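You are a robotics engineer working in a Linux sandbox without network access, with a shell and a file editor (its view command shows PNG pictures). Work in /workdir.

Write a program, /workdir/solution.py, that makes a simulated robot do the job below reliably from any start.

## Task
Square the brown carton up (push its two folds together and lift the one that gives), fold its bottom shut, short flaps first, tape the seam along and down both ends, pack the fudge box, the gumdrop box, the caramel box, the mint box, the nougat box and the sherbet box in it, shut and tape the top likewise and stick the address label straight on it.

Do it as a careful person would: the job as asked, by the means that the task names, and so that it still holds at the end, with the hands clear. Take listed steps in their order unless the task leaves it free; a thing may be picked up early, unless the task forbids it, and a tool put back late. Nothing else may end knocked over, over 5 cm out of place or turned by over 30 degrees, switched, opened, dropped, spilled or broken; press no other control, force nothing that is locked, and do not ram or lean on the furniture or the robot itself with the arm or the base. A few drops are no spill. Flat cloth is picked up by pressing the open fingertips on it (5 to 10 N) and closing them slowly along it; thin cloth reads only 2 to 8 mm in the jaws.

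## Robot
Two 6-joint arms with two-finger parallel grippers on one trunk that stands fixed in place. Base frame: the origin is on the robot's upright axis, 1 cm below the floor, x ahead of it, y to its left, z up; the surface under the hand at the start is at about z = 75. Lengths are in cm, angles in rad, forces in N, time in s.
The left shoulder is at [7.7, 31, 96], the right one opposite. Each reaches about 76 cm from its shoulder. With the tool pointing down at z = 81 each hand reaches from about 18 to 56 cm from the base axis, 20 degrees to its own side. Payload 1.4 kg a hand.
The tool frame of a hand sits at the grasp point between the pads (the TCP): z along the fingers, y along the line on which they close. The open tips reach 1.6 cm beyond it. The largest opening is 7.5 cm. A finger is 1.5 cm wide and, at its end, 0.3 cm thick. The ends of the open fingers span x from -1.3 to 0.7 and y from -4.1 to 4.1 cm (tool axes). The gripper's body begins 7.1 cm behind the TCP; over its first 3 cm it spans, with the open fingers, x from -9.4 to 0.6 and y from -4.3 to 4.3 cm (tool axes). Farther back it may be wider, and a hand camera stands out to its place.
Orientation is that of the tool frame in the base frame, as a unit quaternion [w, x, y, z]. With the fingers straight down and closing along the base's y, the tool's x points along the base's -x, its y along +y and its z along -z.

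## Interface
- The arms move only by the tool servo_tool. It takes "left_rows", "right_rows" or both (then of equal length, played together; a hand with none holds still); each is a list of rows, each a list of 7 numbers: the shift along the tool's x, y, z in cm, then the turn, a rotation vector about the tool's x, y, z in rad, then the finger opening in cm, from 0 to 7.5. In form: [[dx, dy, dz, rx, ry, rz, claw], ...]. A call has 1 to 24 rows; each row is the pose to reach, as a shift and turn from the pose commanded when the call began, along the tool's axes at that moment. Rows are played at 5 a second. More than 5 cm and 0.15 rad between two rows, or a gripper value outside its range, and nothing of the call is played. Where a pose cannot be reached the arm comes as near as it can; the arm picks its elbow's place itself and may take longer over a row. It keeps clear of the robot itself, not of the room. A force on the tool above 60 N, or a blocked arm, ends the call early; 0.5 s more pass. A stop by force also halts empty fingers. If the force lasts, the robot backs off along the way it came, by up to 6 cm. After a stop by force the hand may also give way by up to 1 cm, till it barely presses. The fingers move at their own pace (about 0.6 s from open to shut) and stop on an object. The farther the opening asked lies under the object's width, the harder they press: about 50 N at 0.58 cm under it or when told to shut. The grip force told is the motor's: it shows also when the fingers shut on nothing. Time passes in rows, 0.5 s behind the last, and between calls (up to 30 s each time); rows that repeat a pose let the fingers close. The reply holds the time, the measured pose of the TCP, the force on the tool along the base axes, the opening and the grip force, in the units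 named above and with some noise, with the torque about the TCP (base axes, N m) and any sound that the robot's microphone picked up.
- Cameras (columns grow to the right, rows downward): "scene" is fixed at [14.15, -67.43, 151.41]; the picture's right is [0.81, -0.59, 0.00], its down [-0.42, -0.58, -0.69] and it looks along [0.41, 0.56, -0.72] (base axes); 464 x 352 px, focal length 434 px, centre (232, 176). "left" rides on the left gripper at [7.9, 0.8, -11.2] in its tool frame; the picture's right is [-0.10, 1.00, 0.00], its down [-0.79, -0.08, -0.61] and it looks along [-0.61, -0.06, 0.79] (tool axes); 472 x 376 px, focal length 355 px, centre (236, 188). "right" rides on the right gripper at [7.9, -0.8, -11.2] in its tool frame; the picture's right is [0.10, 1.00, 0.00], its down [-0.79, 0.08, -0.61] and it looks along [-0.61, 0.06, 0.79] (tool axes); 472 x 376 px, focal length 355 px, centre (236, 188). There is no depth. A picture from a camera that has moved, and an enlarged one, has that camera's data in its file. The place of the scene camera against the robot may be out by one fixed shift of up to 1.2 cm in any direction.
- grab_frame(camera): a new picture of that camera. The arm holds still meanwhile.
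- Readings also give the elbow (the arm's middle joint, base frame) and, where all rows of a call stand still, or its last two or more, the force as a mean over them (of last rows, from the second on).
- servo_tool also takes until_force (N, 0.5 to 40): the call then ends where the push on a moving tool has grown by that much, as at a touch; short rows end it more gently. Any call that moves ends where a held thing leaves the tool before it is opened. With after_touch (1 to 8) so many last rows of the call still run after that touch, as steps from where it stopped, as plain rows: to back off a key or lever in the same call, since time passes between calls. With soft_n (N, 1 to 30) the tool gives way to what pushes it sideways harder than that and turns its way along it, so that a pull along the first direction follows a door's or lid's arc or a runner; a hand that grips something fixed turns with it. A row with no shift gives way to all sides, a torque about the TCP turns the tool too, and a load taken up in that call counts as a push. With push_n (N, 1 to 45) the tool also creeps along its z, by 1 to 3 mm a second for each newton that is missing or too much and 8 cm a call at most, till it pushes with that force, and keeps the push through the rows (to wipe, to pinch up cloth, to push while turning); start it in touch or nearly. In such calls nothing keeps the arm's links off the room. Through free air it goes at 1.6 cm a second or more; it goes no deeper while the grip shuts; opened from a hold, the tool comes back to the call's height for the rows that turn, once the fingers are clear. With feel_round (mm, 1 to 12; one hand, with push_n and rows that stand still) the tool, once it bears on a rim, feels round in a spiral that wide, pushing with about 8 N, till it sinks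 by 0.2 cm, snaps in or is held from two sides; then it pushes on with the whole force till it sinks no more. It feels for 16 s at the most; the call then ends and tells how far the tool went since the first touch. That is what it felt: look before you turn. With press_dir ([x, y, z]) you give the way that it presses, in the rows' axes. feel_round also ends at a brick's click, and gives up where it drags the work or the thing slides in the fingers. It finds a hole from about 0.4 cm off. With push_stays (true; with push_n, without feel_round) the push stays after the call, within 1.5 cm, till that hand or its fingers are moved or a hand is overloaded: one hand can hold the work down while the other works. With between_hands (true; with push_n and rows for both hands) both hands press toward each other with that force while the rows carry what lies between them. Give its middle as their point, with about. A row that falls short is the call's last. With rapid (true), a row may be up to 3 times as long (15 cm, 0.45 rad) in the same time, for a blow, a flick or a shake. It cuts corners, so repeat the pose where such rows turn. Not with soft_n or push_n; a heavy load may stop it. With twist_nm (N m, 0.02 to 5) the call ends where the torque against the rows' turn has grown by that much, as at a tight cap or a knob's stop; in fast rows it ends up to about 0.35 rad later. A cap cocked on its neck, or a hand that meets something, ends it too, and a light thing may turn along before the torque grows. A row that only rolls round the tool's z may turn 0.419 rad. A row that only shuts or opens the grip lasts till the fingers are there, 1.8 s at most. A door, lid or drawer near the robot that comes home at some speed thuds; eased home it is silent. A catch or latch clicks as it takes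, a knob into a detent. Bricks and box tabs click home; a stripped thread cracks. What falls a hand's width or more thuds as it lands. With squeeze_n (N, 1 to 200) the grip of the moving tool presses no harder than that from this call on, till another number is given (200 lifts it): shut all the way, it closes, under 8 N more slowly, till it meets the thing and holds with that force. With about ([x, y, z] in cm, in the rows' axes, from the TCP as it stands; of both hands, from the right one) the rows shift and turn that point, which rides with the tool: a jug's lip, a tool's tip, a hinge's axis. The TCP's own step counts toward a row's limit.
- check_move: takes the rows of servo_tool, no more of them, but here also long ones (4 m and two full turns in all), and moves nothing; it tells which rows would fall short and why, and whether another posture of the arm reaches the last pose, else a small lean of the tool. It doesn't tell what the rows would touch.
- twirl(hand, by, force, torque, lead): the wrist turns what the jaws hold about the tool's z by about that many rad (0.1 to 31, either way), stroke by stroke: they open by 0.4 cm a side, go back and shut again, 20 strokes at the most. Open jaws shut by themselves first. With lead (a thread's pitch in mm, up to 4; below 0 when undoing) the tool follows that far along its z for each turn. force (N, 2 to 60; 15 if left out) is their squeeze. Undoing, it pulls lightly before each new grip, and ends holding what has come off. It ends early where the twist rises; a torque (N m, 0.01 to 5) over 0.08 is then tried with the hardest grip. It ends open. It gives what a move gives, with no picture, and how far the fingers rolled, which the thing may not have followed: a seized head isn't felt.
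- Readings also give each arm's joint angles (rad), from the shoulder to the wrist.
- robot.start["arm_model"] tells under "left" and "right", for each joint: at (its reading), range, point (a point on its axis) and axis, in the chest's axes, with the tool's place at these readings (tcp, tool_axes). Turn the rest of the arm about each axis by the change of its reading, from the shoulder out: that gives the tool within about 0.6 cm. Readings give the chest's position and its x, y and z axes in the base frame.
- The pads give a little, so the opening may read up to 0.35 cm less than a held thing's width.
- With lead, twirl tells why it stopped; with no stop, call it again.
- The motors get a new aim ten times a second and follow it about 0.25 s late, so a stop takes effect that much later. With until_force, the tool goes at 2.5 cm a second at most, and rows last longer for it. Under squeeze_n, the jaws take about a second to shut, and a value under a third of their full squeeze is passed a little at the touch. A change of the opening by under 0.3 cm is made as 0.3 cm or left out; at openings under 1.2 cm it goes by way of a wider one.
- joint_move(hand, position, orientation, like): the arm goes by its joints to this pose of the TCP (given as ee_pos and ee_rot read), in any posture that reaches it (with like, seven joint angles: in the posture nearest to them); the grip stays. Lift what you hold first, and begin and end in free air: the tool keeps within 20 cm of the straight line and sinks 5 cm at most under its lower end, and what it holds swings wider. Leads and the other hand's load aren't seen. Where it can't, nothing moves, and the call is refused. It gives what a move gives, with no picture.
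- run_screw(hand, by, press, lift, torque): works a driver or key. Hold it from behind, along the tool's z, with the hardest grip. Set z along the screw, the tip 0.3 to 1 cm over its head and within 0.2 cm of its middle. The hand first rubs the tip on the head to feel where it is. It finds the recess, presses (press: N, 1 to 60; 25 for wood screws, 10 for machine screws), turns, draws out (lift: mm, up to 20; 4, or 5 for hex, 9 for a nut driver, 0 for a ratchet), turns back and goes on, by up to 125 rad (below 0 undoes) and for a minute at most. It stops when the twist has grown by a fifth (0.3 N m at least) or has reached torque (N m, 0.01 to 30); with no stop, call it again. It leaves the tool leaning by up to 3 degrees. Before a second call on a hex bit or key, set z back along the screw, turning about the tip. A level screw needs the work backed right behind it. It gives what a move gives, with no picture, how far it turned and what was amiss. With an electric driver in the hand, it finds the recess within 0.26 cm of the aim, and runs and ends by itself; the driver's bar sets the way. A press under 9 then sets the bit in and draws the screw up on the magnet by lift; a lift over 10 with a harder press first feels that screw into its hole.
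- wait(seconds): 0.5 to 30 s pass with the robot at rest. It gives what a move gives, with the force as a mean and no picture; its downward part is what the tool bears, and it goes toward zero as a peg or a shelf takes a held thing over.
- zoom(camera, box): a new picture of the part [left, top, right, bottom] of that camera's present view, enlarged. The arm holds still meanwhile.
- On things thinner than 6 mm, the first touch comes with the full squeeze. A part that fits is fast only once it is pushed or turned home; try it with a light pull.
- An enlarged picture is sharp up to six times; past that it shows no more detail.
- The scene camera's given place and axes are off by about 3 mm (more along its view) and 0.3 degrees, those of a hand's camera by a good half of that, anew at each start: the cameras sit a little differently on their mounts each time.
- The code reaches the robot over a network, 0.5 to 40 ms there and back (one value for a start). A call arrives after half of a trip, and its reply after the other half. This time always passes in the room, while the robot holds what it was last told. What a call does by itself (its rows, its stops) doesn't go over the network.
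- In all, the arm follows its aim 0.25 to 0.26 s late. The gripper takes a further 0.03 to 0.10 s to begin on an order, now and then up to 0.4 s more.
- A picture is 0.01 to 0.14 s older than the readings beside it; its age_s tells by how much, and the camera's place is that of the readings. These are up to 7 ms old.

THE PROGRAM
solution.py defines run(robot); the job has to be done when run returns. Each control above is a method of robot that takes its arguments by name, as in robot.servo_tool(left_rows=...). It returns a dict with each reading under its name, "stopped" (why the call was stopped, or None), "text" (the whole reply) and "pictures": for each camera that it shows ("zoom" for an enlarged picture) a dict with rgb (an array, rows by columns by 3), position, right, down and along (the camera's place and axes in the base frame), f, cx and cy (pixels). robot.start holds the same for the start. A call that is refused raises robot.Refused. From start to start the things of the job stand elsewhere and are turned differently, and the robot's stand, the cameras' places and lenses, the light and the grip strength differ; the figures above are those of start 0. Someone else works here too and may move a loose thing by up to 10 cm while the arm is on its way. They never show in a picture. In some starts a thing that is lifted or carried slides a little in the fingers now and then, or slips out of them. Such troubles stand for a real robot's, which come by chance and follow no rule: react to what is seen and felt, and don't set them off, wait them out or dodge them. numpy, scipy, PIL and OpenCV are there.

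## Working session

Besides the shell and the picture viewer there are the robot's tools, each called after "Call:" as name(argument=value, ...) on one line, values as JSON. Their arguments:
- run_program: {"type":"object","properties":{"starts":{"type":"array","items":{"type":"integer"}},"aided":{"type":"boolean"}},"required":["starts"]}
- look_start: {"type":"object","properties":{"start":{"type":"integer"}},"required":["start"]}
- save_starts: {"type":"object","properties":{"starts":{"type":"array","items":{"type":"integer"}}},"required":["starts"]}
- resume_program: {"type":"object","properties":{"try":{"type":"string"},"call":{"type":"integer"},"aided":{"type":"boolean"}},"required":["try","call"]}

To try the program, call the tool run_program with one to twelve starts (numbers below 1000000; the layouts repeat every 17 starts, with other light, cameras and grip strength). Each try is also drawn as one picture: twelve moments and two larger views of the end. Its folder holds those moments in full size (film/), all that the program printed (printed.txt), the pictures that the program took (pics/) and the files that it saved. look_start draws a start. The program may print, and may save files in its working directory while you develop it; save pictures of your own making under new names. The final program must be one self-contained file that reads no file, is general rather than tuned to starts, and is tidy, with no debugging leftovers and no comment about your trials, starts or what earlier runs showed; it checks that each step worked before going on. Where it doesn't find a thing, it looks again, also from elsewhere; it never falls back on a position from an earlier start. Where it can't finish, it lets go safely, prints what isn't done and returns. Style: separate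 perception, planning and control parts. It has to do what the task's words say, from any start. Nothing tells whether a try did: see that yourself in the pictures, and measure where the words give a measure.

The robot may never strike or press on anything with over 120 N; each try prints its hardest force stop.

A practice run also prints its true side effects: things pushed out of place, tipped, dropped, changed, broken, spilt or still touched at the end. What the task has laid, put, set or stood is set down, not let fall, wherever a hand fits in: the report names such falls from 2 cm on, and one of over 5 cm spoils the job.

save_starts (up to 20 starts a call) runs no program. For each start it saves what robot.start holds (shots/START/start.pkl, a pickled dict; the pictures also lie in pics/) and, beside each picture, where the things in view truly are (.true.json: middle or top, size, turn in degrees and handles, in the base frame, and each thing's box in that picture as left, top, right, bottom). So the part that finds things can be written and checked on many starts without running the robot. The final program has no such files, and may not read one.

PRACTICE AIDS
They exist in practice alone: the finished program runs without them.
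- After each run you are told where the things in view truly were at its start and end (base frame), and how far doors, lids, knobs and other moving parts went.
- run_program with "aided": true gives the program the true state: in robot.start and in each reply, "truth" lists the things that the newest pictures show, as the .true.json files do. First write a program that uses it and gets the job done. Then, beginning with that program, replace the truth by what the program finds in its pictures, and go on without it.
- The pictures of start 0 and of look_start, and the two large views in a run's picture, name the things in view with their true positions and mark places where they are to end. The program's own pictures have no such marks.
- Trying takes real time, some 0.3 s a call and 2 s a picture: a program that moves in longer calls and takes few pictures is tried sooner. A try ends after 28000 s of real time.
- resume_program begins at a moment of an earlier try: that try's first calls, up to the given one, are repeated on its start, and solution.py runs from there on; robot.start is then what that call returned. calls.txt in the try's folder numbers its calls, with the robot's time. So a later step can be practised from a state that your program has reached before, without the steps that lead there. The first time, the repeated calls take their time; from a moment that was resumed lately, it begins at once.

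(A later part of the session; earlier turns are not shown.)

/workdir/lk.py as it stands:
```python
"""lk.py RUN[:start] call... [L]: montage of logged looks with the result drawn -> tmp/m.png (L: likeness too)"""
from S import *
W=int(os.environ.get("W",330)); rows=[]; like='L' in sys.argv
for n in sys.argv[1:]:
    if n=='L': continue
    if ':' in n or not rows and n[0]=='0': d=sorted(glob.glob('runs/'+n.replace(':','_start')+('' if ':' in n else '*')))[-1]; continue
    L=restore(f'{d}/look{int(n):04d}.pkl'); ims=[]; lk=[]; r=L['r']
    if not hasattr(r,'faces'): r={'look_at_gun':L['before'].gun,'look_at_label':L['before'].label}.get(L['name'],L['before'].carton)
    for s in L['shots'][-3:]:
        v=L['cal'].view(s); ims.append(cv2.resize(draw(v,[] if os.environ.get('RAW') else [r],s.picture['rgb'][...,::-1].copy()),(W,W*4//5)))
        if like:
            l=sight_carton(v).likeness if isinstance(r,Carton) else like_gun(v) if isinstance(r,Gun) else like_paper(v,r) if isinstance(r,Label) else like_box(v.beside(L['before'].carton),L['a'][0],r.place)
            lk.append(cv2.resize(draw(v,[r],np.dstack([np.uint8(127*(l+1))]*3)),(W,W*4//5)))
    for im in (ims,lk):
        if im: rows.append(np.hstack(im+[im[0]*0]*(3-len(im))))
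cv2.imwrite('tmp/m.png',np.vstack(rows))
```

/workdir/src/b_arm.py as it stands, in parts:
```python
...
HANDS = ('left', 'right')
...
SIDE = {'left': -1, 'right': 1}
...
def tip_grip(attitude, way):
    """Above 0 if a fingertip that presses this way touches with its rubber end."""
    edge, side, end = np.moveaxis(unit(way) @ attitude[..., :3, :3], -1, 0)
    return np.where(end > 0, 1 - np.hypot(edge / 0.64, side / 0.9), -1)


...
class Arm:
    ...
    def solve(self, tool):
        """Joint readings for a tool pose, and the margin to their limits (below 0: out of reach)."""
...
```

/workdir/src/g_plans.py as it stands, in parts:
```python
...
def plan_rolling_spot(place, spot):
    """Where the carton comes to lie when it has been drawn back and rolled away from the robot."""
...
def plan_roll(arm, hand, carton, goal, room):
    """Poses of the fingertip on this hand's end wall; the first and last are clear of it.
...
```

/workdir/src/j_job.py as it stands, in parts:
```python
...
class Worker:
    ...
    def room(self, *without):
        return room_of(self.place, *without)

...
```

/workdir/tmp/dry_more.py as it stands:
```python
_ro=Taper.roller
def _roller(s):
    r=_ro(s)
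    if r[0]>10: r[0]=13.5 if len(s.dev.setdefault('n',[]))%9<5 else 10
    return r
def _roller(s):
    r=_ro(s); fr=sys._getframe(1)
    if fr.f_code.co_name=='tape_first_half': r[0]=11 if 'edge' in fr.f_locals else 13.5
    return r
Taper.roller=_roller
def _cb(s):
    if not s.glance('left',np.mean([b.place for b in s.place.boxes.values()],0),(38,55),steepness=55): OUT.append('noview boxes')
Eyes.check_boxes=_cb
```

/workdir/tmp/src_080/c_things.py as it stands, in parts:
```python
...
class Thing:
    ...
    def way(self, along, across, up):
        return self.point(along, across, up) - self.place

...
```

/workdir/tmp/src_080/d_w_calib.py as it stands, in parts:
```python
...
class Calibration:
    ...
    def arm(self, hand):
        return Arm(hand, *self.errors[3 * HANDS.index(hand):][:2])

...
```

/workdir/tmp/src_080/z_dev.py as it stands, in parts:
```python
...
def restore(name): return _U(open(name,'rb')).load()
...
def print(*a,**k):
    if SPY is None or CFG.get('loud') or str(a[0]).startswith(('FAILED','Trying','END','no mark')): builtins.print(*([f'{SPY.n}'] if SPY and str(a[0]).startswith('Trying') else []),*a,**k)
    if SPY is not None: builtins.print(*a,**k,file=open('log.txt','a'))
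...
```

```bash
cd /workdir && cat src/f_planning.py src/b_arm.py | grep -v '^$'
```

```text
# =============================================================================================
# Planning: postures and routes that keep clear of things
# =============================================================================================
ATTITUDES = pose(axes=Rotation.random(24000, random_state=1).as_matrix())
ATTITUDES = ATTITUDES[ATTITUDES[:, 2, 2] < 0.1]         # the fingers never need to point up
@dataclass(frozen=True)
class Room:
    """What an arm has to keep clear of. Only the fingers may touch what is `grasped`."""
    table: float
    blocks: tuple = ()
    grasped: tuple = ()
    balls: tuple = ()
    def plus(self, blocks=(), grasped=(), spare=0.):
        grown = tuple(Block(block.frame, block.half + spare) for block in blocks)
        return replace(self, blocks=self.blocks + grown, grasped=self.grasped + tuple(grasped))
    def clearances(self, middles, radii):
        """For each ball."""
        distance = np.minimum.reduce([middles[..., 2] - self.table, PEDESTAL.distance(middles) - 1.8, TRUNK.distance(middles)])
        for block in self.blocks:
            distance = np.minimum(distance, block.distance(middles))
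        unfingered = np.s_[..., :-2 * len(FINGER_BALLS)]
        for block in self.grasped:
            distance[unfingered] = np.minimum(distance, block.distance(middles))[unfingered]
        return np.minimum(distance - radii, (self.apart(middles, radii) - 2.5) / 2 if self.balls else np.inf)
    def apart(self, middles, radii):
        """For each ball, how far it is from the other arm."""
        return (cdist(middles.reshape(-1, 3), self.balls[0]) - self.balls[1]).min(-1).reshape(middles.shape[:-1]) - radii
def rate_paths(arm, paths, rooms, gap, touching=2, load=None):
    """Comfort of each path of tool poses: its joint margin, or less where it passes close to a thing.
    `rooms` is one room, or one for each pose. The last `touching` balls of the fingers may touch.
    """
    joints, margins = arm.solve(paths)
    comfort = np.minimum(margins.min(-1), 0.35)
    comfort[np.abs(np.diff(joints, axis=-2, prepend=joints[:, :1])).max((-1, -2)) > 2] = -1
    for index in range(paths.shape[1]):
        room = rooms[index] if isinstance(rooms, list) else rooms
        alive = comfort > 0
        if not alive.any():
            break
        clearances = room.clearances(*arm.balls(joints[alive, index], gap, load))[:, :-touching or None]
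        comfort[alive] = np.minimum(comfort[alive], 0.15 + 0.2 * clearances.min(-1))
    return np.where(comfort > 0, comfort, -np.inf)
def best_of(comfort, what):
    if not np.isfinite(comfort).any():
        raise NoWay(f'there is no way to {what}')
    return int(np.argmax(comfort))
def plan_route(arm, start, goal, room, gap, load):
    """Joint postures from start to goal that keep 3 cm clear, less only near ends that are closer."""
    ends = np.array([start, goal])
    end_places = place_of(arm.tool(ends))
    end_clearances = room.clearances(*arm.balls(ends, gap, load))
    def slack(corners):
        parts = (1 - np.cos(np.linspace(0, np.pi, 22)))[:, None] / 2
        joints = corners[:, :-1, None] + parts * np.diff(corners, axis=1)[:, :, None]
        tool, (shoulder, _, _, root, _) = arm.chain(joints)
        away = norm(place_of(tool)[..., None, :] - end_places)
        wanted = np.minimum(3, (end_clearances - 0.3 + 0.2 * away[..., None]).min(-2))
        wanted = np.minimum(wanted, 1 + 0.2 * away.min(-1, keepdims=True))
        ahead = ((root - shoulder) * unit(shoulder - place_of(arm.base))).sum(-1) - 6
        return np.minimum((room.clearances(*arm.balls(joints, gap, load)) - wanted).min(-1), ahead).min((1, 2))
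    dice = np.random.default_rng(0)
    best = np.linspace(start, goal, 4)
    best_slack = slack(best[None])[0]
    for attempt, spread in enumerate(np.linspace(0.15, 1, 24)):
        if best_slack >= 0:
            break
        if attempt % 3 == 2:
            middles = best[1:3] + dice.normal(0, 0.1, (40, 2, 6))
        else:
            parts = dice.uniform([[0], [0.6]], [[0.4], [1]], (40, 2, 1))
            lift = dice.uniform(0, 1.5 * spread, (40, 1, 1)) * [0, -0.6, -0.4, 0.3, 0, 0]
            middles = start + parts * (goal - start) + lift + dice.normal(0, 0.4 * spread, (40, 2, 6))
        middles = np.clip(middles, JOINT_RANGE[0] + [0.5, 0.6, 0.5, 0.1, 0.1, 0.1], JOINT_RANGE[1] - [0.5, *[0.1] * 5])
        corners = np.concatenate([np.tile(start, (40, 1, 1)), middles, np.tile(goal, (40, 1, 1))], 1)
        slacks = slack(corners)
        index = np.argmax(100 * np.minimum(slacks, 0) - norm(np.diff(corners, axis=1)).sum(1))
        if slacks[index] > best_slack:
            best, best_slack = corners[index], slacks[index]
    if best_slack < -1:
        raise Trouble('no clear route for the arm')
    return np.vstack([np.linspace(first, second, int(np.abs(second - first).max() / 0.01) + 2)
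                      for first, second in zip(best, best[1:])])
def viewpoints(hand, arm, target, distances, room, steepness=45):
    """Postures from which the hand's camera looks past the fingertips at the target."""
    camera = hand_camera(hand)
    sight = ATTITUDES[:, :3, :3] @ camera[:3, :3] @ unit([0, -0.2, 1])
    steep = sight[:, 2] < -sin(steepness)
    ranges = np.random.default_rng(0).uniform(*distances, (steep.sum(), 1))
    tools = pose(target - sight[steep] * ranges, ATTITUDES[steep, :3, :3]) @ pose(-place_of(camera))
    joints, margins = arm.solve(tools)
    joints = joints[(margins > 0.12) & (np.abs(joints[:, 0]) < 1.3) & (joints[:, 1] > -0.3)]
    return joints[room.clearances(*arm.balls(joints, OPEN)).min(-1) > 3.5]
def spread_out(choices, start):
    """One posture from each set, all as unlike as can be, in an order that is short to travel."""
    chosen = [start]
    for joints in choices:
        if len(joints):
            chosen.append(joints[norm((joints[:, None] - chosen) * [1, 1, 1, 1, 1, 0.5]).min(1).argmax()])
    tour, left = chosen[:1], chosen[1:]
    while left:
        tour.append(left.pop(int(np.argmin(norm(left - tour[-1])))))
    return tour[1:]
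def room_of(place, *without):
    return Room(place.table, tuple(block for thing in place.things(*without) for block in thing.blocks()))
def plan_stroke(arm, points, rooms, pointing, gap=0., steadiness=3.):
    """Poses that lead the fingertip through the points, each clear of its room, with little turning."""
    attitudes = ATTITUDES[ATTITUDES[:, :3, 2] @ unit(pointing) > 0.1]
    stages = []
    for point, room in zip(points, rooms):
        joints, margins = arm.solve(fingertip_at(point, attitudes))
        index = np.flatnonzero(margins > 0.04)
        clearance = room.clearances(*arm.balls(joints[index], gap))[:, :-2].min(-1, initial=0.8)
        index, clearance = index[clearance > -0.8], clearance[clearance > -0.8]
        if not len(index):
            raise Trouble('the fingertip cannot get to where it has to push')
        worth = 4 * np.minimum(margins[index], 0.3) + 2 * clearance + 0.7 * attitudes[index, :3, 2] @ unit(pointing)
        best = np.argsort(-worth)[:900]
        stages.append((joints[index[best]], worth[best]))
    total, steps = stages[0][1], []
    for (before, _), (after, worth) in zip(stages, stages[1:]):
        options = total[:, None] - steadiness * cdist(before, after, 'sqeuclidean')
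        total = options.max(0) + worth
        steps.append(options.argmax(0))
    picks = [total.argmax()]
    for step in steps[::-1]:
        picks.append(step[picks[-1]])
    return arm.tool(np.array([joints[pick] for (joints, _), pick in zip(stages, picks[::-1])]))
def plan_touch(arm, frames, rooms, force, quality=tip_grip, least=0.):
    """Poses in which a shut fingertip rides with the frames and can exert the force at their origin.
    The force is given in the frames' axes; the touch has at least the given quality.
    """
    worth = quality(ATTITUDES, force)
    paths = np.array(frames) @ fingertip_at(np.zeros(3), ATTITUDES[worth > least])[:, None]
    comfort = rate_paths(arm, paths, rooms, 0, 4)
    alive = np.isfinite(comfort)
    strain = joint_margin(arm.straining(paths[alive], (frames[0][:3, :3] @ force, FINGERTIP))).min(1) + 0.05
    comfort[alive] = np.where(strain > 0, np.minimum(comfort[alive], strain), -np.inf)
    return paths[best_of(comfort + (np.minimum(worth, 0.1) + 0.1 * worth)[worth > least], 'put a fingertip there')]
# =============================================================================================
# Model of the arms
# =============================================================================================
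HANDS = ('left', 'right')
OTHER = {'left': 'right', 'right': 'left'}
SIDE = {'left': -1, 'right': 1}
JOINT_RANGE = np.array([[-2.58, -1.535, 0.035, -1.535, -1.535, -2.059],
                        [2.58, 2.059, 3.054, 1.535, 1.535, 2.059]])
STIFFNESS = np.array([8000, 8000, 8000, 1000, 1000, 1000.])     # N cm per rad
UPPER_ARM, FOREARM, WRIST_LINK, ELBOW_SET = 26.4, 25.22, 7.4, 0.24
WRIST_TO_TOOL = np.array([4.4, 0, 16.62])
FINGERTIP = np.array([-0.3, 0, 1.6])
OPEN = 7.5
ASIDE = {hand: np.array([-1.1 * SIDE[hand], -0.4, 1.8, 1.1, 0, 0]) for hand in HANDS}
REST = {hand: np.array([-2.05 * SIDE[hand], -0.5, 1.95, 1.1, 0, 0]) for hand in HANDS}
PEDESTAL = Block(shift(2, 0, 85), np.array([15.3, 50, 4]))
TRUNK = Block(shift(-5.5, 0, 135), np.array([4, 4, 45]))
# Balls (x, y, z, radius) in the tool frame that cover the hand and one shut finger.
HAND_BALLS = np.array([[-4.4, 0, -14.5, 3.3], [-4.4, 0, -11.5, 3.3], [-7, 2.6, -8.8, 2.6],
                       [-7, -2.6, -8.8, 2.6], [-1.8, 2.6, -8.8, 2.6], [-1.8, -2.6, -8.8, 2.6],
                       *([out, 0, -12.2, 1.4] for out in (0.5, 2, 3.5, 5, 6.5)), [8.3, 0, -11.7, 2.2]])
FINGER_BALLS = np.array([[-4.5, 1, -5.3, 2], [-1.7, 1, -4, 2], [-1, 0.8, -2, 1.5],
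                         [-0.5, 0.5, -0.3, 1], [-0.3, 0.3, 1, 0.7]])
LINK_RADIUS = 3.8
def joint_margin(joints):
    return np.minimum(joints - JOINT_RANGE[0], JOINT_RANGE[1] - joints).min(-1)
def fingertip_at(point, attitude):
    """Tool pose that has the fingertip at the point."""
    return pose(point, attitude[..., :3, :3]) @ pose(-FINGERTIP)
def tip_grip(attitude, way):
    """Above 0 if a fingertip that presses this way touches with its rubber end."""
    edge, side, end = np.moveaxis(unit(way) @ attitude[..., :3, :3], -1, 0)
    return np.where(end > 0, 1 - np.hypot(edge / 0.64, side / 0.9), -1)
def tip_glide(attitude, way):
    """Above 0 if it touches with its smooth outside, or its smooth edge on the camera's side."""
    edge, side, end = np.moveaxis(unit(way) @ attitude[..., :3, :3], -1, 0)
    return np.minimum(np.maximum(edge - 0.78, np.abs(side) - 0.92), end - 0.22)
def hand_camera(hand):
    """The camera's pose in the tool frame."""
    along, right = unit([-0.61, 0.06 * SIDE[hand], 0.79]), unit([0.1 * SIDE[hand], 1, 0])
    right = unit(right - along * (along @ right))
    return pose([7.9, -0.8 * SIDE[hand], -11.2], np.c_[right, np.cross(along, right), along])
class Arm:
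    """Kinematics of one arm, given the errors of its mount and of its joint readings."""
    def __init__(self, hand, mount_error=np.zeros(6), joint_error=np.zeros(6)):
        self.base = shift(6, -30 * SIDE[hand], 96) @ twist(mount_error)
        self.joint_error = np.radians(joint_error)
    def chain(self, joints):
        """Tool pose, and the points shoulder, elbow, wrist, hand root and wrist motor."""
        q = np.moveaxis(joints + self.joint_error, -1, 0)
        swing = self.base[:3, :3] @ spin(2, q[0])
        shoulder = place_of(self.base) + 2 * swing[..., 0]
        elbow = shoulder + UPPER_ARM * (swing @ spin(1, q[1]))[..., 2]
        wrist = elbow + FOREARM * (swing @ spin(1, q[1] + q[2] - ELBOW_SET))[..., 2]
        link = swing @ spin(1, q[1] + q[2] + q[3])
        root = wrist + WRIST_LINK * link[..., 2]
        axes = link @ spin(0, q[4]) @ spin(2, q[5])
        return pose(root + axes @ WRIST_TO_TOOL, axes), (shoulder, elbow, wrist, root, root - 6.5 * link[..., 0])
    def tool(self, joints):
        return self.chain(joints)[0]
    def solve(self, tool):
        """Joint readings for a tool pose, and the margin to their limits (below 0: out of reach)."""
        local = inverse(self.base) @ tool
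        root = apply(local, -WRIST_TO_TOOL)
        swing = np.arctan2(root[..., 1], root[..., 0])
        axes = spin(2, -swing) @ local[..., :3, :3]
        pitch = np.arctan2(axes[..., 0, 2], axes[..., 2, 2]) % (2 * np.pi)
        out = norm(root[..., :2]) - 2 - WRIST_LINK * np.sin(pitch)
        up = root[..., 2] - WRIST_LINK * np.cos(pitch)
        span = np.hypot(out, up)
        bend = np.arccos(np.clip((span ** 2 - UPPER_ARM ** 2 - FOREARM ** 2) / (2 * UPPER_ARM * FOREARM), -1, 1))
        lean = np.arctan2(out, up) - np.arctan2(FOREARM * np.sin(bend), UPPER_ARM + FOREARM * np.cos(bend))
        joints = np.stack([swing, lean, bend + ELBOW_SET, pitch - lean - bend - ELBOW_SET,
                           -np.arcsin(np.clip(axes[..., 1, 2], -1, 1)),
                           np.arctan2(axes[..., 1, 0], axes[..., 1, 1])], -1) - self.joint_error
        return joints, np.minimum(joint_margin(joints), (UPPER_ARM + FOREARM - span) / 10)
    def balls(self, joints, gap, load=None):
        """Middles and radii of balls that cover the load, arm and hand; the fingertips come last."""
        tool, (shoulder, elbow, wrist, root, motor) = self.chain(joints)
        parts = np.linspace(0.2, 1, 5)
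        links = np.stack([shoulder + part * (elbow - shoulder) for part in parts[1:]]
                         + [elbow + part * (wrist - elbow) for part in parts] + [root, motor], -2)
        finger = FINGER_BALLS + [0, gap / 2, 0, 0]
        fingers = np.stack([finger, finger * [1, -1, 1, 1]], 1).reshape(-1, 4)
        local = np.vstack(([] if load is None else [load]) + [HAND_BALLS, fingers])
        return (np.concatenate([links, apply(tool, local[:, :3])], -2),
                np.r_[np.full(links.shape[-2] - 2, LINK_RADIUS), 3.4, 3.4, local[:, 3]])
    def swept(self, tools, gap=0., load=None):
        """The balls of all these tool poses together."""
        middles, radii = self.balls(self.solve(np.reshape(tools, (-1, 4, 4)))[0], gap, load)
        return middles.reshape(-1, 3), np.tile(radii, len(middles))
    def straining(self, tool, *forces):
        """The joint angles to aim at so that the soft arm, stopped at `tool`, exerts each (force, tool point)."""
        joints = self.solve(tool)[0]
        changes = (self.tool(joints[..., None, :] + 1e-5 * np.eye(6)) - self.tool(joints)[..., None, :, :]) / 1e-5
        return joints + sum(apply(changes, point) @ force for force, point in forces) / STIFFNESS
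    def exerting(self, tool, *forces):
        return self.tool(self.straining(tool, *forces))
```

```bash
cd /workdir && ./show Carton | grep -v '^$'; cat fake.py | head -80; grep -n "squeeze\|grip" src/z_dev.py dry.py tmp/dry_more.py
```

```text
# c_things.py
class Carton(Thing):
    """The carton. Its frame is on the table under its middle, x along its length to the right.
    The flap angles are those of the end that is worked on, from 0 (open) to 90 (shut). That end is
    on top, or faces the robot while the carton is lying.
    """
    corner: float = 2.          # angle between the walls: 0 flat, 90 square
    N: float = 0.
    R: float = 0.
    F: float = 0.
    L: float = 0.
    lying: bool = True
    other_end_shut: bool = False
    contents: tuple = ()        # boxes, in the carton's frame
    length = property(lambda self: 24.0 * self.scale)       # inside measures
    width = property(lambda self: 17.0 * self.scale)
    wall = property(lambda self: 10.1 * self.scale)
    flap = property(lambda self: self.width / 2)
    rim = property(lambda self: self.wall + (CARD / 2 if self.other_end_shut else self.flap))
    top = property(lambda self: self.rim + CARD / 2)        # of the shut long flaps
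    end = property(lambda self: self.length / 2 + CARD)     # x of the right wall's outside
    def span(self, name):
        return self.length if name in 'NF' else self.width
    def holds(self, box):
        return (np.abs(apply(inverse(self.frame), box.place))[:2] < (self.length / 2, self.width / 2)).all()
    def opened_to(self, corner):
        """The lying carton after its walls have swung up, the lowest one staying in place."""
        moved = self.frame @ shift(self.width / 2 * (cos(corner) - cos(self.corner)))
        return replace(self.moved_to(moved), corner=corner)
    def hinge(self, name):
        """Frame in the middle of a flap's crease: x along it, y inward, z along the open flap."""
        tube = self.frame
        if self.lying:
            whole = self.rim + self.flap
            tube = tube @ shift(0, whole / 2, CARD + self.width / 2 * sin(self.corner)) @ rot_x(90)
        if name in 'FL':
            tube = tube @ rot_z(180)
        if name in 'NF':
            middle = shift(-self.width / 2 * cos(self.corner), -self.width / 2 * sin(self.corner), self.rim)
        else:
            middle = shift(self.length / 2, 0, self.rim - CARD) @ rot_z(self.corner)
        return tube @ middle @ shift(y=-CARD / 2)
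    def flap_frame(self, name, angle=None):
        return self.hinge(name) @ rot_x(-np.asarray(getattr(self, name) if angle is None else angle))
    def panels(self):
        """Frame, half width and half height of the four walls and then of the four flaps."""
        heights = [self.rim if name in 'NF' else self.rim - 1.5 * CARD for name in FLAPS]
        walls = [(self.hinge(name) @ shift(z=-height / 2), self.span(name) / 2, height / 2)
                 for name, height in zip(FLAPS, heights)]
        return walls + [(self.flap_frame(name) @ shift(z=self.flap / 2), self.span(name) / 2 - CARD, self.flap / 2)
                        for name in FLAPS]
    def faces(self):
        outsides = [apply(frame, vec(wide, CARD / 2, high)[..., None, :] * CORNERS[FACES[2]])
                    for frame, wide, high in self.panels()]
        if self.other_end_shut and not self.lying:
            outsides.append(apply(self.frame, rectangle(self.length, self.width)))
        return np.stack(np.broadcast_arrays(*outsides), -3)
    def blocks(self, without=''):
        card = [Block(frame, vec(wide, CARD / 2, high))
                for name, (frame, wide, high) in zip('....' + FLAPS, self.panels()) if name not in without]
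        return card + [Block(self.frame @ box.middle, box.size / 2) for box in self.contents]
"""kinematic stand-in robot"""
from S import *
class Fake:
    class Refused(Exception): pass
    def __init__(s,n):
        s.start,T=shot(n); s.start['truth']=list(T.values()); s.r=dict(s.start); s.T={}; s.t=0
        for h in HANDS:
            w,x,y,z=s.r[h+'_ee_rot']; s.T[h]=pose(s.r[h+'_ee_pos'],Rotation.from_quat([x,y,z,w]).as_matrix())
    def jump(s,hands):
        s.T=dict(hands.order); s.r.update({k:v for k,v in hands.reading.items() if k.startswith(HANDS)})
    def __getattr__(s,n):
        def f(**k):
            for h in HANDS:
                if h+'_rows' in k:
                    A=np.array(k[h+'_rows']); assert 1<=len(A)<=24; P=[np.eye(4)]+[pose(a[:3],Rotation.from_rotvec(a[3:6]).as_matrix()) for a in A]
                    for a,b in zip(P,P[1:]): assert norm(a[:3,3]-b[:3,3])<=5 and norm(turn_between(a,b))<=.15
                    T=s.T[h]=s.T[h]@P[-1]; s.r[h+'_ee_pos']=T[:3,3].tolist(); x,y,z,w=Rotation.from_matrix(T[:3,:3]).as_quat(); s.r[h+'_ee_rot']=[w,x,y,z]; s.r[h+'_finger_gap']=A[-1,6]
            s.r['pictures']={**s.start['pictures'],'zoom':s.start['pictures']['scene']}; s.r['text']=''; s.r['stopped']=None; return dict(s.r)
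        return f
if __name__=='__main__':
    m={'__name__':'__main__'}; exec(open('/workdir/solution.py').read(),m); os.chdir('/workdir/tmp/dry')
    for n in sys.argv[1:]: t=time.time(); m['run'](Fake(int(n))); print(n,round(time.time()-t,1))
src/z_dev.py:113:_around(Hands,'grip_gently',None,lambda s,r,h,*a:print('  ',SPY.n,'gripped',s.opening(h),s.reading[h+'_finger_force']))
```

```bash
cd /workdir && cat dry.py tmp/dry_more.py; cat src/z_dev.py | sed -n 60,154p
```

```text
"""kinematic dry run with perfect perception: dry.py [layouts] (from=step)"""
from tmp.g2 import *
import S, traceback
from fake import Fake
from multiprocessing import Pool
S.lag=S.dbg=S.tc=S.tips=lambda *a,**k:""; OUT=[]; S.print=lambda *a,**k:OUT.append(' '.join(map(str,a))) if str(a[0]).startswith(('Trying','!')) else None
class V:
    def __init__(s,F): s.frame=F
Eyes.view=lambda s,cam,box=None:V(s.hands.tool(cam)@hand_camera(cam))
Eyes.still_there=lambda *a:True
def lac(s,hands=HANDS,**k):
    c=s.place.carton; v=[]
    for h in hands:
        if not s.hands.busy(h) and s.hands.load[h] is None: v+=s.glance(h,c.faces().reshape(-1,3).mean(0),(36,52),v) or OUT.append('noview') or []
    return c
Eyes.look_at_carton=lac
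def lf(s,thing,find,hands,height):
    v=[]
    for h in hands: v+=s.glance(h,thing.faces().reshape(-1,3).mean(0),np.add((18,30),height),v,steepness=30) or s.glance(h,thing.faces().reshape(-1,3).mean(0),np.add((28,45),height),v,steepness=30)
    if not v: OUT.append('noview '+type(thing).__name__)
    return thing
Eyes.look_for=lf
Eyes.close_up=lambda *a:None
S.find_laid_label=lambda e,v:e if len(v)>1 else OUT.append('noview laid') or e
S.tape_depths=lambda c,v:np.ones(1) if len(v)>2 else OUT.append('noview tape') or np.ones(1)
exec(open('/workdir/tmp/dry_more.py').read())
_op=Hands.opening
def opening(s,h):
    fr=sys._getframe(1); n=fr.f_code.co_name
    return fr.f_locals['box'].size[1] if 'box' in fr.f_locals else 2.1 if 'gun' in n else .3 if n=='pinch' else _op(s,h)
Hands.opening=opening
def one(n):
    del OUT[:]; R=Fake(n%17); J=S.JOB=Job(R); P=workplace(n); M=[m for m in sorted(glob.glob('/workdir/runs/*/mark0.pkl')) if int(m.split('start')[1].split('/')[0])%17==n and m.split('/')[3]>'074']
    if M: K=restore(M[-1])[0]; P=K.place; J.hands.arm=K.hands.arm; OUT.append('real')
    J.place.__dict__.update(P.__dict__); J.eyes.overview=V(pose(R.start['pictures']['scene']['position'])); J.dev={}; t0=time.time(); what=''
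    try:
        for h in HANDS: J.hands.travel(h,REST[h],Room(84))
        J.eyes.survey=lambda:None
        for i,(what,step) in enumerate(J.steps()): step()
    except Exception as e: OUT.append(f'FAILED {what} {e!r} '+' < '.join(f'{f.name}:{f.lineno}' for f in traceback.extract_tb(e.__traceback__)[::-1][:5])); J.hands.robot=None; del J.eyes.survey; J.eyes.overview=None; save(f'tmp/dry/fail{n}.pkl',J)
    return f'{n} {f(J.spot) if J.spot else ""} {time.time()-t0:.0f}s '+'; '.join(dict.fromkeys(OUT)).replace('Trying again: ','~')
if __name__=='__main__':
    for o in Pool(2).imap(one,[int(a) for a in sys.argv[1:]] or range(17)): print(o,flush=True)
_ro=Taper.roller
def _roller(s):
    r=_ro(s)
    if r[0]>10: r[0]=13.5 if len(s.dev.setdefault('n',[]))%9<5 else 10
    return r
def _roller(s):
    r=_ro(s); fr=sys._getframe(1)
    if fr.f_code.co_name=='tape_first_half': r[0]=11 if 'edge' in fr.f_locals else 13.5
    return r
Taper.roller=_roller
def _cb(s):
    if not s.glance('left',np.mean([b.place for b in s.place.boxes.values()],0),(38,55),steepness=55): OUT.append('noview boxes')
Eyes.check_boxes=_cb
    def g(s,*a,**k):
        import copy
        del SHOTS[:]; before=copy.deepcopy(s.place); r=None
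        try: r=f(s,*a,**k); return r
        finally:
            if SPY: save(f'look{SPY.n:04d}.pkl',dict(name=name,before=before,a=a,k=k,shots=SHOTS,r=r,truth=SPY.fresh,cal=s.calibration,G=JOB.dev.get('G')))
    setattr(Eyes,name,g)
for _n in ('look_at_carton','look_at_box','look_at_gun','look_at_label','look_at_laid_label','look_at_tape'): _logged(_n)
def _surveyed(s,r):
    t=SPY.truth.get('brown carton'); c=s.place.carton; JOB.dev['gun0']=SPY.truth.get('red tape gun')
    if t: m=apply(pose(t['centre'])@rot_z(t['yaw']),[8.5,0,0]); m[2]=t['foot_top_z'][0]; JOB.dev['G']=c.frame@inverse(pose(m)@rot_z(t['yaw']))
_wrap(Eyes,'survey',_surveyed)
class _P(pickle.Pickler):
    def persistent_id(s,o):
        if isinstance(o,Spy): return 'SPY'
        if isinstance(o,type) and globals().get(o.__name__) is o: return o.__name__
class _U(pickle.Unpickler):
    def persistent_load(s,p): return globals()[p]
def save(name,o): _P(open(name,'wb')).dump(o)
def restore(name): return _U(open(name,'rb')).load()
SPY=None
import builtins
def print(*a,**k):
    if SPY is None or CFG.get('loud') or str(a[0]).startswith(('FAILED','Trying','END','no mark')): builtins.print(*([f'{SPY.n}'] if SPY and str(a[0]).startswith('Trying') else []),*a,**k)
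    if SPY is not None: builtins.print(*a,**k,file=open('log.txt','a'))
def summary():
    T=SPY.truth; J=JOB; dbg('',40); t=true_carton(SPY.fresh) or true_carton(T); l=T['address label']; g=T.get('red tape gun'); g0=J.dev.get('gun0')
    print('END',tc(),'label',np.round(apply(inverse(pose(t[0])@rot_z(t[1])),l['centre']),1),'%.1f'%wrap(l['yaw']+90-t[1],180),l['foot_top_z'],'gun',g0 and (np.subtract(g['centre'],g0['centre']).round(1),g['yaw']-g0['yaw']))
def gun_in_hand(tag):
    J=JOB; h=J.hands; dbg('',50,h.tool('right')[:3,3]-8*UP); t=SPY.fresh.get('red tape gun')
    if t and 'handles' in t:
        F=inverse(h.tool('right')@inverse(J.grasp))@J.dev['G']; print('  ',SPY.n,tag,'gun centre',(apply(F,t['centre'])-[15.35,1.69,0]).round(1),'handle',apply(F,t['handles'][0]).round(1),'roller',J.roller().round(1),tc())
def _around(cls,name,before=None,after=None):
    f=getattr(cls,name)
    def g(s,*a,**k):
        on=SPY is not None and 'G' in JOB.dev
        if on and before: before(s,*a)
        r=f(s,*a,**k)
        if on and after: after(s,r,*a)
        return r
    setattr(cls,name,g)
_around(Taper,'tape_first_half',lambda s:gun_in_hand('start'),lambda s,r:gun_in_hand('half'))
_around(Taper,'tape_second_half',None,lambda s,r:gun_in_hand('end'))
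_around(Taper,'roll',None,lambda s,r,*st:print('     ',SPY.n,np.round(st[-1],1),s.roller().round(1)))
_mv=Hands.move
def _move(s,*a,**k):
    who=sys._getframe(1); tag=f'{who.f_code.co_name}:{who.f_lineno-who.f_code.co_firstlineno}'
    try: return _mv(s,*a,**k)
    finally:
        if SPY is not None and 'G' in JOB.dev and who.f_code.co_name!='roll':
            lag('. '+tag,[h for h in HANDS if h in k or s.busy(h)])
            if {f.name for f in traceback.extract_stack()}&set(CFG.get('trace',[])): dbg('   =')
Hands.move=_move
_around(Hands,'grip_gently',None,lambda s,r,h,*a:print('  ',SPY.n,'gripped',s.opening(h),s.reading[h+'_finger_force']))
_around(Hands,'aim_anew',lambda s,h,o:print('  ',SPY.n,'sync',h,place_of(s.order[h]-s.read_pose(h)).round(1)))
def _lab(s,l,*a):
    t=SPY.fresh.get('address label'); print('  ',SPY.n,'label (%.1f,%.1f,%.1f) b%.0f'%(l.x,l.y,l.yaw,l.bent),t and (apply(JOB.dev['G'],t['centre']).round(1),t['yaw']+90,t['foot_top_z']))
_around(Eyes,'look_at_laid_label',None,_lab); _around(Eyes,'look_at_label',None,_lab)
def _box(s,b,n):
    t=SPY.fresh.get(n+' box'); print('  ',SPY.n,n,'(%.1f,%.1f,%.0f)'%(b.x,b.y,b.yaw),b.size.round(1),t and ((place_of(b.middle)-apply(JOB.dev['G'],t['centre'])).round(1),round(wrap(b.yaw-t['yaw']-90,180)),t['size']))
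_around(Eyes,'look_at_box',None,_box)
def _packed(s,r,n):
    c=true_carton(SPY.fresh)
    if c: print('  ',SPY.n,'in:',*[f"{k[0]}{np.round(apply(inverse(pose(c[0])@rot_z(c[1])),t['centre']),1)}{wrap(t['yaw']+90-c[1],180):.0f}/{t['tilt']}" for k in BOXES for t in [SPY.fresh.get(k+' box')] if t and k not in s.place.boxes])
_around(Packer,'pack',None,_packed)
def run(robot):
    global SPY,JOB
    SPY=Spy(robot); first=0; key=lambda r:[r['clock'],r['left_ee_pos'],r['right_ee_pos']]
    if robot.start['clock']>0:
        import glob
        for f in sorted(glob.glob('/workdir/runs/*/mark*.json'))[::-1]:
            k=json.load(open(f))
            if abs(k[0]-robot.start['clock'])<4 and np.allclose(k[1:],key(robot.start)[1:],atol=.5): break
        else: print('no mark',key(robot.start)); return
        JOB,first,SPY.n,T=restore(f[:-4]+'pkl'); SPY.truth={**T,**SPY.truth}; N=Job(SPY)
        for a,b in ((JOB,N),(JOB.hands,N.hands),(JOB.eyes,N.eyes),(JOB.place,N.place)): a.__dict__.update({**b.__dict__,**a.__dict__})
    else: JOB=Job(SPY); JOB.dev={}
    for i,(what,step) in enumerate(JOB.steps()):
        if i<first: continue
        t0=time.process_time()
        try: step()
        except Exception as e:
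            print('FAILED',what,SPY.n,repr(e),' < '.join(f'{f.name}:{f.lineno}' for f in traceback.extract_tb(e.__traceback__)[::-1][:5])); save('fail.pkl',JOB)
            if 'G' in JOB.dev: dbg('end')
            return
        print(f'#{i} {what[:14]} @{SPY.n} {time.process_time()-t0:.0f}s'); save(f'mark{i}.pkl',(JOB,i+1,SPY.n,SPY.truth)); json.dump(key(JOB.hands.reading),open(f'mark{i}.json','w'))
        if i>=CFG.get('until',99): return
    if 'G' in JOB.dev: summary()


def tips():
    t=true_carton(SPY.fresh); h=JOB.hands
    return ' '.join(str(np.round(h.fingertip(k)[2]-JOB.place.table,1)) for k in HANDS)+' z%.1f'%(apply(JOB.dev['G'],t[0])[2]-JOB.place.table)+' inK '+' '.join(str(np.round(true_carton.R.T@(apply(inverse(JOB.dev['G']),h.fingertip(k))-t[0]),1)) for k in HANDS)
```

```bash
cd /workdir && sed -n '/^#8/,$p' runs/081_start2/log.txt | cut -c1-220 | head -50; echo ------; sed -n '/^#17/,$p' runs/081_start5/log.txt | cut -c1-220 | grep -v '^    ' | head -60
```

```text
------
#17 fold the short @744 6s
   [745] stops so far: 1, the hardest at 60 N
   [746] stops so far: 1, the hardest at 60 N
   [747] stops so far: 1, the hardest at 60 N
   747 . take_flap:6 | l tip -0.8 9.4 17.0 lag 0.0 -0.2 -0.6 F -0 0 1 g4.5 | r tip 7.4 -1.8 15.5 lag -1.7 -2.7 -7.7 F 0 1 14 g0.0
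   [748] stops so far: 1, the hardest at 60 N
   [749] stops so far: 1, the hardest at 60 N
   749 . crease:4 | l tip -1.3 4.6 17.1 lag -0.1 -1.5 -6.5 F -23 11 29 g2.3 | r tip 9.7 -1.7 15.5 lag -4.0 -2.8 -7.6 F 3 1 15 g0.0
   [750] stops so far: 1, the hardest at 60 N
   [751] stops so far: 1, the hardest at 60 N
   751 . crease:6 | l tip -1.2 5.2 17.9 lag 0.5 -1.2 -3.5 F -16 0 8 g1.3 | r tip 9.7 -1.7 15.5 lag -4.0 -2.8 -7.6 F 5 -1 16 g0.0
   [752] stops so far: 1, the hardest at 60 N
   [753] stops so far: 1, the hardest at 60 N
   753 . unpinch:3 | l tip -1.1 3.3 17.4 lag 0.3 -2.3 -0.2 F 2 3 -1 g4.5 | r tip 9.6 -1.7 15.5 lag -3.9 -2.8 -7.7 F 4 1 15 g0.0
   [754] stops so far: 1, the hardest at 60 N
  756 see(46.0,3.7,-19) c90 R94 L94 | T(45.9,3.6,-19) t0 c90 lt92 rt34
   [757] stops so far: 1, the hardest at 60 N
   [758] stops so far: 1, the hardest at 60 N
   758 . take_flap:6 | l tip -8.1 8.7 17.6 lag 0.1 -0.1 -0.4 F -1 -1 2 g4.5 | r tip 9.0 -0.5 15.5 lag -4.2 -2.2 -7.7 F 4 -0 14 g0.0
   [759] stops so far: 1, the hardest at 60 N
   [760] stops so far: 1, the hardest at 60 N
   760 . crease:4 | l tip -8.3 4.8 17.4 lag -0.2 -2.3 -5.3 F -11 12 20 g1.8 | r tip 9.2 -1.9 15.4 lag -3.4 -2.6 -7.5 F 3 -0 15 g0.0
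   [761] stops so far: 1, the hardest at 60 N
   [762] stops so far: 1, the hardest at 60 N
   762 . crease:6 | l tip -8.4 5.3 17.9 lag 0.4 -1.7 -2.8 F -11 1 10 g1.3 | r tip 9.2 -1.9 15.4 lag -3.4 -2.6 -7.5 F 5 0 15 g0.0
   [763] stops so far: 1, the hardest at 60 N
   [764] stops so far: 1, the hardest at 60 N
   764 . unpinch:3 | l tip -8.5 3.2 17.2 lag 0.5 -1.9 0.1 F 4 6 -2 g4.5 | r tip 9.1 -1.9 15.4 lag -3.4 -2.6 -7.6 F 4 -0 12 g0.0
   [765] stops so far: 1, the hardest at 60 N
  767 see(46.0,4.2,-21) c90 R94 L94 | T(45.9,4.1,-21) t0 c90 lt92 rt37
   [768] stops so far: 1, the hardest at 60 N
   [769] stops so far: 1, the hardest at 60 N
   769 . take_flap:6 | l tip -7.9 8.5 17.7 lag -0.1 0.1 -0.5 F -1 -2 2 g4.5 | r tip 8.7 -0.7 15.4 lag -3.7 -2.2 -7.6 F 2 -1 14 g0.0
   [770] stops so far: 1, the hardest at 60 N
   [771] stops so far: 1, the hardest at 60 N
   771 . crease:4 | l tip -8.4 4.6 17.5 lag -0.1 -2.1 -5.4 F -14 9 20 g1.8 | r tip 9.2 -1.9 15.3 lag -3.5 -2.6 -7.5 F 3 0 14 g0.0
   [772] stops so far: 1, the hardest at 60 N
   [773] stops so far: 1, the hardest at 60 N
   773 . crease:6 | l tip -8.4 5.0 17.9 lag 0.5 -1.4 -2.8 F -9 1 9 g1.2 | r tip 9.2 -1.9 15.4 lag -3.5 -2.6 -7.5 F 3 -2 16 g0.0
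   [774] stops so far: 1, the hardest at 60 N
   [775] stops so far: 1, the hardest at 60 N
   775 . unpinch:3 | l tip -8.6 3.0 17.1 lag 0.5 -1.7 0.2 F 1 4 -2 g4.6 | r tip 9.1 -1.9 15.4 lag -3.4 -2.6 -7.5 F 4 -1 13 g0.0
   [776] stops so far: 1, the hardest at 60 N
  778 see(45.8,4.0,-20) c90 R94 L94 | T(45.7,4.0,-21) t0 c90 lt92 rt36
FAILED fold the long top flaps 778 Trouble('it did not work in several tries') until:2048 < shape:2053 < fold_long_flap:2599 < fold_long_top_flaps:2574 < run:2921
   779 end T(45.7,4.0,-21) t0 c90 lt92 rt36
```

```bash
cd /workdir && sed -n '/^#16/,/^#17/p' runs/081_start5/log.txt | cut -c1-200 | grep -v 'stops so far' ; echo; sed -n '/^#16/,/^#17/p' runs/081_start3/log.txt | cut -c1-200 | grep -v 'stops so far'|tail -5; echo; sed -n '/^#7/,$p' runs/081_start2/log.txt | cut -c1-200 | head -40; sed -n 1,59p src/z_dev.py | grep -n "stops\|text" | cut -c1-300
```

```text
#16 pack the sherb @691 3s
   696 . take_flap:6 | r tip 12.3 -0.3 16.0 lag -0.1 0.0 -0.7 F -1 0 1 g4.5
   698 . crease:4 | r tip 7.8 -0.4 13.9 lag -0.4 -1.1 -3.3 F -3 -6 7 g0.3
   700 . crease:6 | r tip 8.6 -0.3 14.7 lag 0.3 0.0 -0.5 F -4 -5 2 g0.3
   702 . unpinch:3 | r tip 6.3 -0.6 16.8 lag -0.1 0.3 1.1 F 2 3 -2 g4.5
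  707 see(46.6,6.3,-27) c90 R27 F2 L-16 | T(46.4,6.2,-27) t0 c90 lt-16 rt25
   710 . take_flap:6 | l tip 0.9 8.4 16.1 lag -0.0 0.0 -0.8 F 1 0 1 g4.5
   712 . crease:4 | l tip 0.9 10.7 15.7 lag -0.8 -0.0 -2.1 F -6 -1 3 g0.3
   714 . crease:6 | l tip 1.0 10.1 16.0 lag -0.1 -0.1 -0.8 F 2 1 6 g0.3
   716 . unpinch:3 | l tip 0.9 10.9 20.2 lag 0.0 0.4 -0.3 F -5 -4 -2 g4.5
  721 see(46.6,6.3,-27) c90 R27 F-4 L-16 | T(46.4,6.2,-27) t0 c90 ft-7 lt-16 rt25
   724 . take_flap:6 | r tip -14.2 -0.3 16.8 lag 0.2 -0.1 -0.9 F -0 1 2 g4.5
   726 . crease:4 | r tip -7.3 -0.4 14.5 lag 0.0 -0.5 -2.3 F 2 1 4 g0.2
   728 . crease:6 | r tip -8.5 -0.4 15.7 lag -0.3 -0.1 -0.5 F 2 -1 4 g0.2
   730 . unpinch:3 | r tip -7.0 -0.4 18.7 lag 0.2 -0.0 -0.4 F -4 -5 -1 g4.5
  735 see(46.6,6.3,-26) c90 R27 F-5 L24 | T(46.4,6.2,-27) t0 c90 ft-7 lt25 rt25
   739 . push_short_flaps:14 | l tip -9.0 -0.0 4.6 lag -2.1 0.1 -0.4 F -2 0 2 g0.0 | r tip 7.4 -2.0 15.5 lag -1.7 -2.6 -7.7 F 2 1 14 g0.0
   741 . shut_and_hold_short_flaps:11 | l tip -11.9 0.0 16.5 lag -0.4 -0.0 0.1 F 3 -1 1 g0.0 | r tip 7.4 -2.0 15.5 lag -1.7 -2.6 -7.7 F 3 1 15 g0.0
  744 see(46.5,6.2,-27) c90 N-4 R94 F-5 L94 | T(46.4,6.2,-27) t0 c90 bt-4 ft-7 lt92 rt44
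#17 fold the short @744 6s

  735 see(41.8,2.9,-36) c90 R26 L25 | T(41.6,3.0,-36) t0 c89 lt24 rt25
   739 . push_short_flaps:14 | l tip -9.1 0.0 4.7 lag -1.9 -0.1 -0.3 F 3 1 1 g0.0 | r tip 6.3 -3.5 10.4 lag -0.1 -0.7 -2.3 F 0 -1 4 g0.0
   741 . shut_and_hold_short_flaps:11 | l tip -11.8 0.1 16.6 lag -0.5 -0.1 0.0 F 4 1 1 g0.0 | r tip 6.3 -3.5 10.4 lag -0.1 -0.7 -2.3 F 0 0 5 g0.0
  744 see(41.6,3.1,-37) c90 N-2 R94 L90 | T(41.6,3.0,-36) t0 c89 bt-2 lt92 rt85
#17 fold the short @744 5s

#7 tape the botto @458 4s
   462 . roll_over:12 | l tip -13.0 -4.2 13.5 lag 3.9 -0.6 4.5 F -10 0 1 g0.0 | r tip 12.5 -4.0 13.9 lag -3.5 -0.8 0.7 F 8 -0 0 g0.0
   463    = T(41.0,-4.2,-53) t0 c91 fb90 lb95 rb92
   466 . roll_over:13 | l tip -9.2 14.0 19.1 lag -0.9 1.6 -5.3 F -1 -6 10 g0.0 | r tip 8.0 12.5 19.5 lag -0.6 -0.5 -6.8 F -0 -11 12 g0.0
   467    = T(52.1,4.8,-25) t1 c91 bb90 fb90 lb95 rb92
   468 . roll_over:15 | l tip -12.1 4.1 19.0 lag -3.3 0.2 -6.8 F 5 4 12 g0.0 | r tip 10.8 4.8 19.3 lag 4.5 -0.5 -7.1 F -9 -6 10 g0.0
   469    = T(52.2,4.8,-24) t1 c91 lb95
  479 see(51.4,2.1,-20) c91 N90 R104 F78 L112 | T(51.5,2.2,-21) t0 c91 bb90 bt7 fb90 lb95 rb92
Trying again: there is no way to put a fingertip there
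   480 . let_go:6 | l tip -25.8 11.0 30.3 lag -0.0 0.0 -0.0 F 0 1 1 g0.0
   481 . draw_back:4 | l tip -26.9 11.9 33.6 lag 0.1 -0.1 0.2 F -2 -2 -3 g0.0
   482 . let_go:6 | r tip -18.0 -23.6 32.0 lag -0.0 0.0 0.0 F -1 0 0 g0.0
   483 . draw_back:4 | r tip -19.8 -24.5 36.6 lag -0.0 0.0 0.3 F 1 -2 -3 g0.0
  488 see(51.1,2.3,-22) c91 N90 R104 F78 L112 | T(51.2,2.2,-21) t0 c91 bb90 fb90 lb95 rb92
Trying again: there is no way to put a fingertip there
   489 . let_go:6 | l tip -18.6 11.4 32.4 lag 0.1 -0.0 0.0 F -1 -0 -1 g0.0
   490 . draw_back:4 | l tip -19.3 11.7 34.4 lag 0.1 0.1 0.2 F -3 -2 -4 g0.0
   491 . let_go:6 | r tip -16.0 -15.8 32.5 lag -0.2 0.1 0.0 F 0 0 0 g0.0
   492 . draw_back:4 | r tip -18.3 -16.3 36.1 lag -0.1 0.2 0.2 F 1 -3 -3 g0.0
  497 see(51.2,2.1,-22) c91 N90 R104 F78 L112 | T(51.2,2.2,-21) t0 c91 bb90 bt7 fb90 lb95 rb92
FAILED lay the carton on its side 497 NoWay('there is no way to put a fingertip there') best_of:1101 < plan_touch:1209 < plan_roll:1412 < roll_over:2452 < until:2041
   498 end T(51.2,2.2,-21) t0 c91 bb90 bt7 fb90 lb95 rb92
16:            for l in r['text'].split('\n'):
```

```bash
cd /workdir && export PYTHONPATH=$PYTHONPATH:. OMP_NUM_THREADS=1 OPENBLAS_NUM_THREADS=1; sed -n 10,24p src/z_dev.py | cut -c1-260; for s in 3 4 5 10; do echo start $s; sed -n '/^#7/,/^#9/p' runs/081_start$s/log.txt | cut -c1-200 | grep -v 'stops so far' | head -9; done; cat > tmp/q1.py <<'E'
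from S import *
import S
for s in (2,3,5):
    J=restore(f'runs/081_start{s}/mark7.pkl')[0]; c=J.place.carton; goal=plan_rolling_spot(J.place,J.spot)
    print(s,(c.x,c.y,c.yaw),(J.spot.x,J.spot.y,J.spot.yaw),(goal.x,goal.y,goal.yaw))
    for h in HANDS:
        P=plan_roll(J.hands.arm[h],h,c,goal,J.room(c))
        w=c.way(-SIDE[h],0,0); print(h,(w@P[1,:3,:3]).round(2),(goal.way(-SIDE[h],0,0)@P[-2,:3,:3]).round(2),tip_grip(P[1],w),J.hands.arm[h].solve(P)[1].round(2))
E
python tmp/q1.py; W=460 python lk.py 081:2 463 467
```

```text
    def __getattr__(s, name):
        def f(**k):
            s.n+=1; r=getattr(s.r,name)(**k)
            if name in('servo_tool','wait') and 'travel' not in [f.name for f in traceback.extract_stack()]: s.fresh={}
            s.take(r)
            if name in('grab_frame','zoom'): s.pics+=1
            for l in r['text'].split('\n'):
                if not l.startswith(('left_','right_','clock','chest','left joints allow','right joints allow')) and 'times; it has' not in l and l.strip() and l!='taken' and 'rip' not in l.split(): print(f'   [{s.n}]',l[:140])
            return r
        return f
import json, os, sys
CFG=json.load(open('/workdir/dev.json'))
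WALLS={'front':(0,8.65),'back':(0,-8.65),'left':(-12.2,0),'right':(12.2,0)}
def true_carton(F):
    """middle, yaw, tilt, angles from the true state"""
start 3
#7 tape the botto @496 10s
   500 . roll_over:12 | l tip -12.9 -3.8 13.7 lag 3.6 -0.3 4.5 F -13 0 -0 g0.0 | r tip 12.5 -4.0 13.6 lag -3.4 -0.3 0.9 F 12 1 -0 g0.0
   501    = T(41.0,-7.8,-41) t0 c89 fb90 lb92 rb91
   504 . roll_over:13 | l tip -9.5 19.5 12.9 lag 1.1 -0.7 0.4 F -9 1 2 g0.0 | r tip 14.2 11.0 13.0 lag -5.4 0.7 -0.4 F 7 -5 1 g0.0
   505    = T(53.3,2.3,-61) t89 c89 fb90 lb91 rb90
   506 . roll_over:15 | l tip -15.1 4.7 12.5 lag -0.3 -0.1 -0.2 F 0 1 0 g0.0 | r tip 15.2 4.5 12.5 lag 0.2 0.0 -0.3 F -2 -4 0 g0.0
   507    = T(53.5,2.4,-61) t90 c89 
  512 see(50.0,0.2,-61) c89  | T(53.5,2.4,-61) t90 c89 bt5
#8 lay the carton @512 1s
start 4
start 5
#7 tape the botto @506 6s
   510 . roll_over:12 | l tip -12.7 -3.9 13.9 lag 3.3 0.6 4.5 F -11 1 3 g0.0 | r tip 12.6 -4.0 13.9 lag -3.7 -0.7 0.7 F 10 0 -0 g0.0
   511    = T(42.2,-5.9,-51) t0 c90 fb90 lb92 rb94
   514 . roll_over:13 | l tip -12.0 15.4 12.7 lag 1.3 -0.2 0.6 F -8 -2 -0 g0.0 | r tip 12.8 11.0 12.8 lag -5.4 0.1 -0.2 F 7 -5 1 g0.0
   515    = T(51.6,1.3,-63) t90 c90 fb90 lb92 rb93
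   516 . roll_over:15 | l tip -15.0 4.6 12.5 lag -0.3 -0.0 -0.3 F 1 2 -0 g0.0 | r tip 15.2 4.6 12.7 lag 0.2 -0.0 -0.4 F -4 -5 2 g0.0
   517    = T(51.6,1.3,-63) t90 c90 
  522 see(47.9,-0.6,-63) c90  | T(51.6,1.3,-63) t90 c90 
#8 lay the carton @522 1s
start 10
2 (np.float64(41.39658384759842), np.float64(-4.412400321340184), np.float64(-52.53347698297051)) (np.float64(41.0), np.float64(-5.0), np.float64(-40.438494530129525)) (np.float64(49.0), np.float64(2.0), np.float64(-59.99999999999999))
left [-0.52  0.27  0.81] [-0.52  0.27  0.81] 0.14137307592478676 [0.34 0.44 0.5  0.41 0.56 0.64 0.38 0.36 0.35 0.35]
right [0.87 0.01 0.48] [0.87 0.01 0.48] -0.36643277638669236 [0.56 0.57 0.59 0.59 0.64 0.68 0.71 0.74 0.76 0.69]
3 (np.float64(41.31709368994101), np.float64(-7.9253422368624955), np.float64(-40.797054154095406)) (np.float64(42.0), np.float64(-6.5), np.float64(-40.08256441338734)) (np.float64(49.0), np.float64(0.0), np.float64(-59.99999999999999))
left [-0.03 -0.61  0.79] [-0.03 -0.61  0.79] 0.3207449869435398 [0.41 0.51 0.5  0.37 0.55 0.61 0.4  0.39 0.38 0.39]
right [0.87 0.01 0.48] [0.87 0.01 0.48] -0.36643277638669436 [0.44 0.58 0.58 0.62 0.67 0.71 0.74 0.77 0.79 0.69]
5 (np.float64(42.471759850390015), np.float64(-6.064866702642547), np.float64(-50.71215389009874)) (np.float64(42.0), np.float64(-6.5), np.float64(-41.57052866284941)) (np.float64(49.0), np.float64(0.0), np.float64(-59.99999999999999))
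left [ 0.16 -0.66  0.74] [ 0.16 -0.66  0.74] 0.22849502912954822 [0.32 0.36 0.36 0.35 0.43 0.48 0.3  0.32 0.34 0.29]
right [0.87 0.01 0.48] [0.87 0.01 0.48] -0.3664327763866946 [0.57 0.58 0.59 0.59 0.63 0.67 0.71 0.73 0.75 0.65]Traceback (most recent call last):
  File "/workdir/lk.py", line 7, in <module>
    L=restore(f'{d}/look{int(n):04d}.pkl'); ims=[]; lk=[]; r=L['r']
  File "/workdir/src/z_dev.py", line 79, in restore
    def restore(name): return _U(open(name,'rb')).load()
                                 ~~~~^^^^^^^^^^^
FileNotFoundError: [Errno 2] No such file or directory: 'runs/081_start2/look0463.pkl'
```

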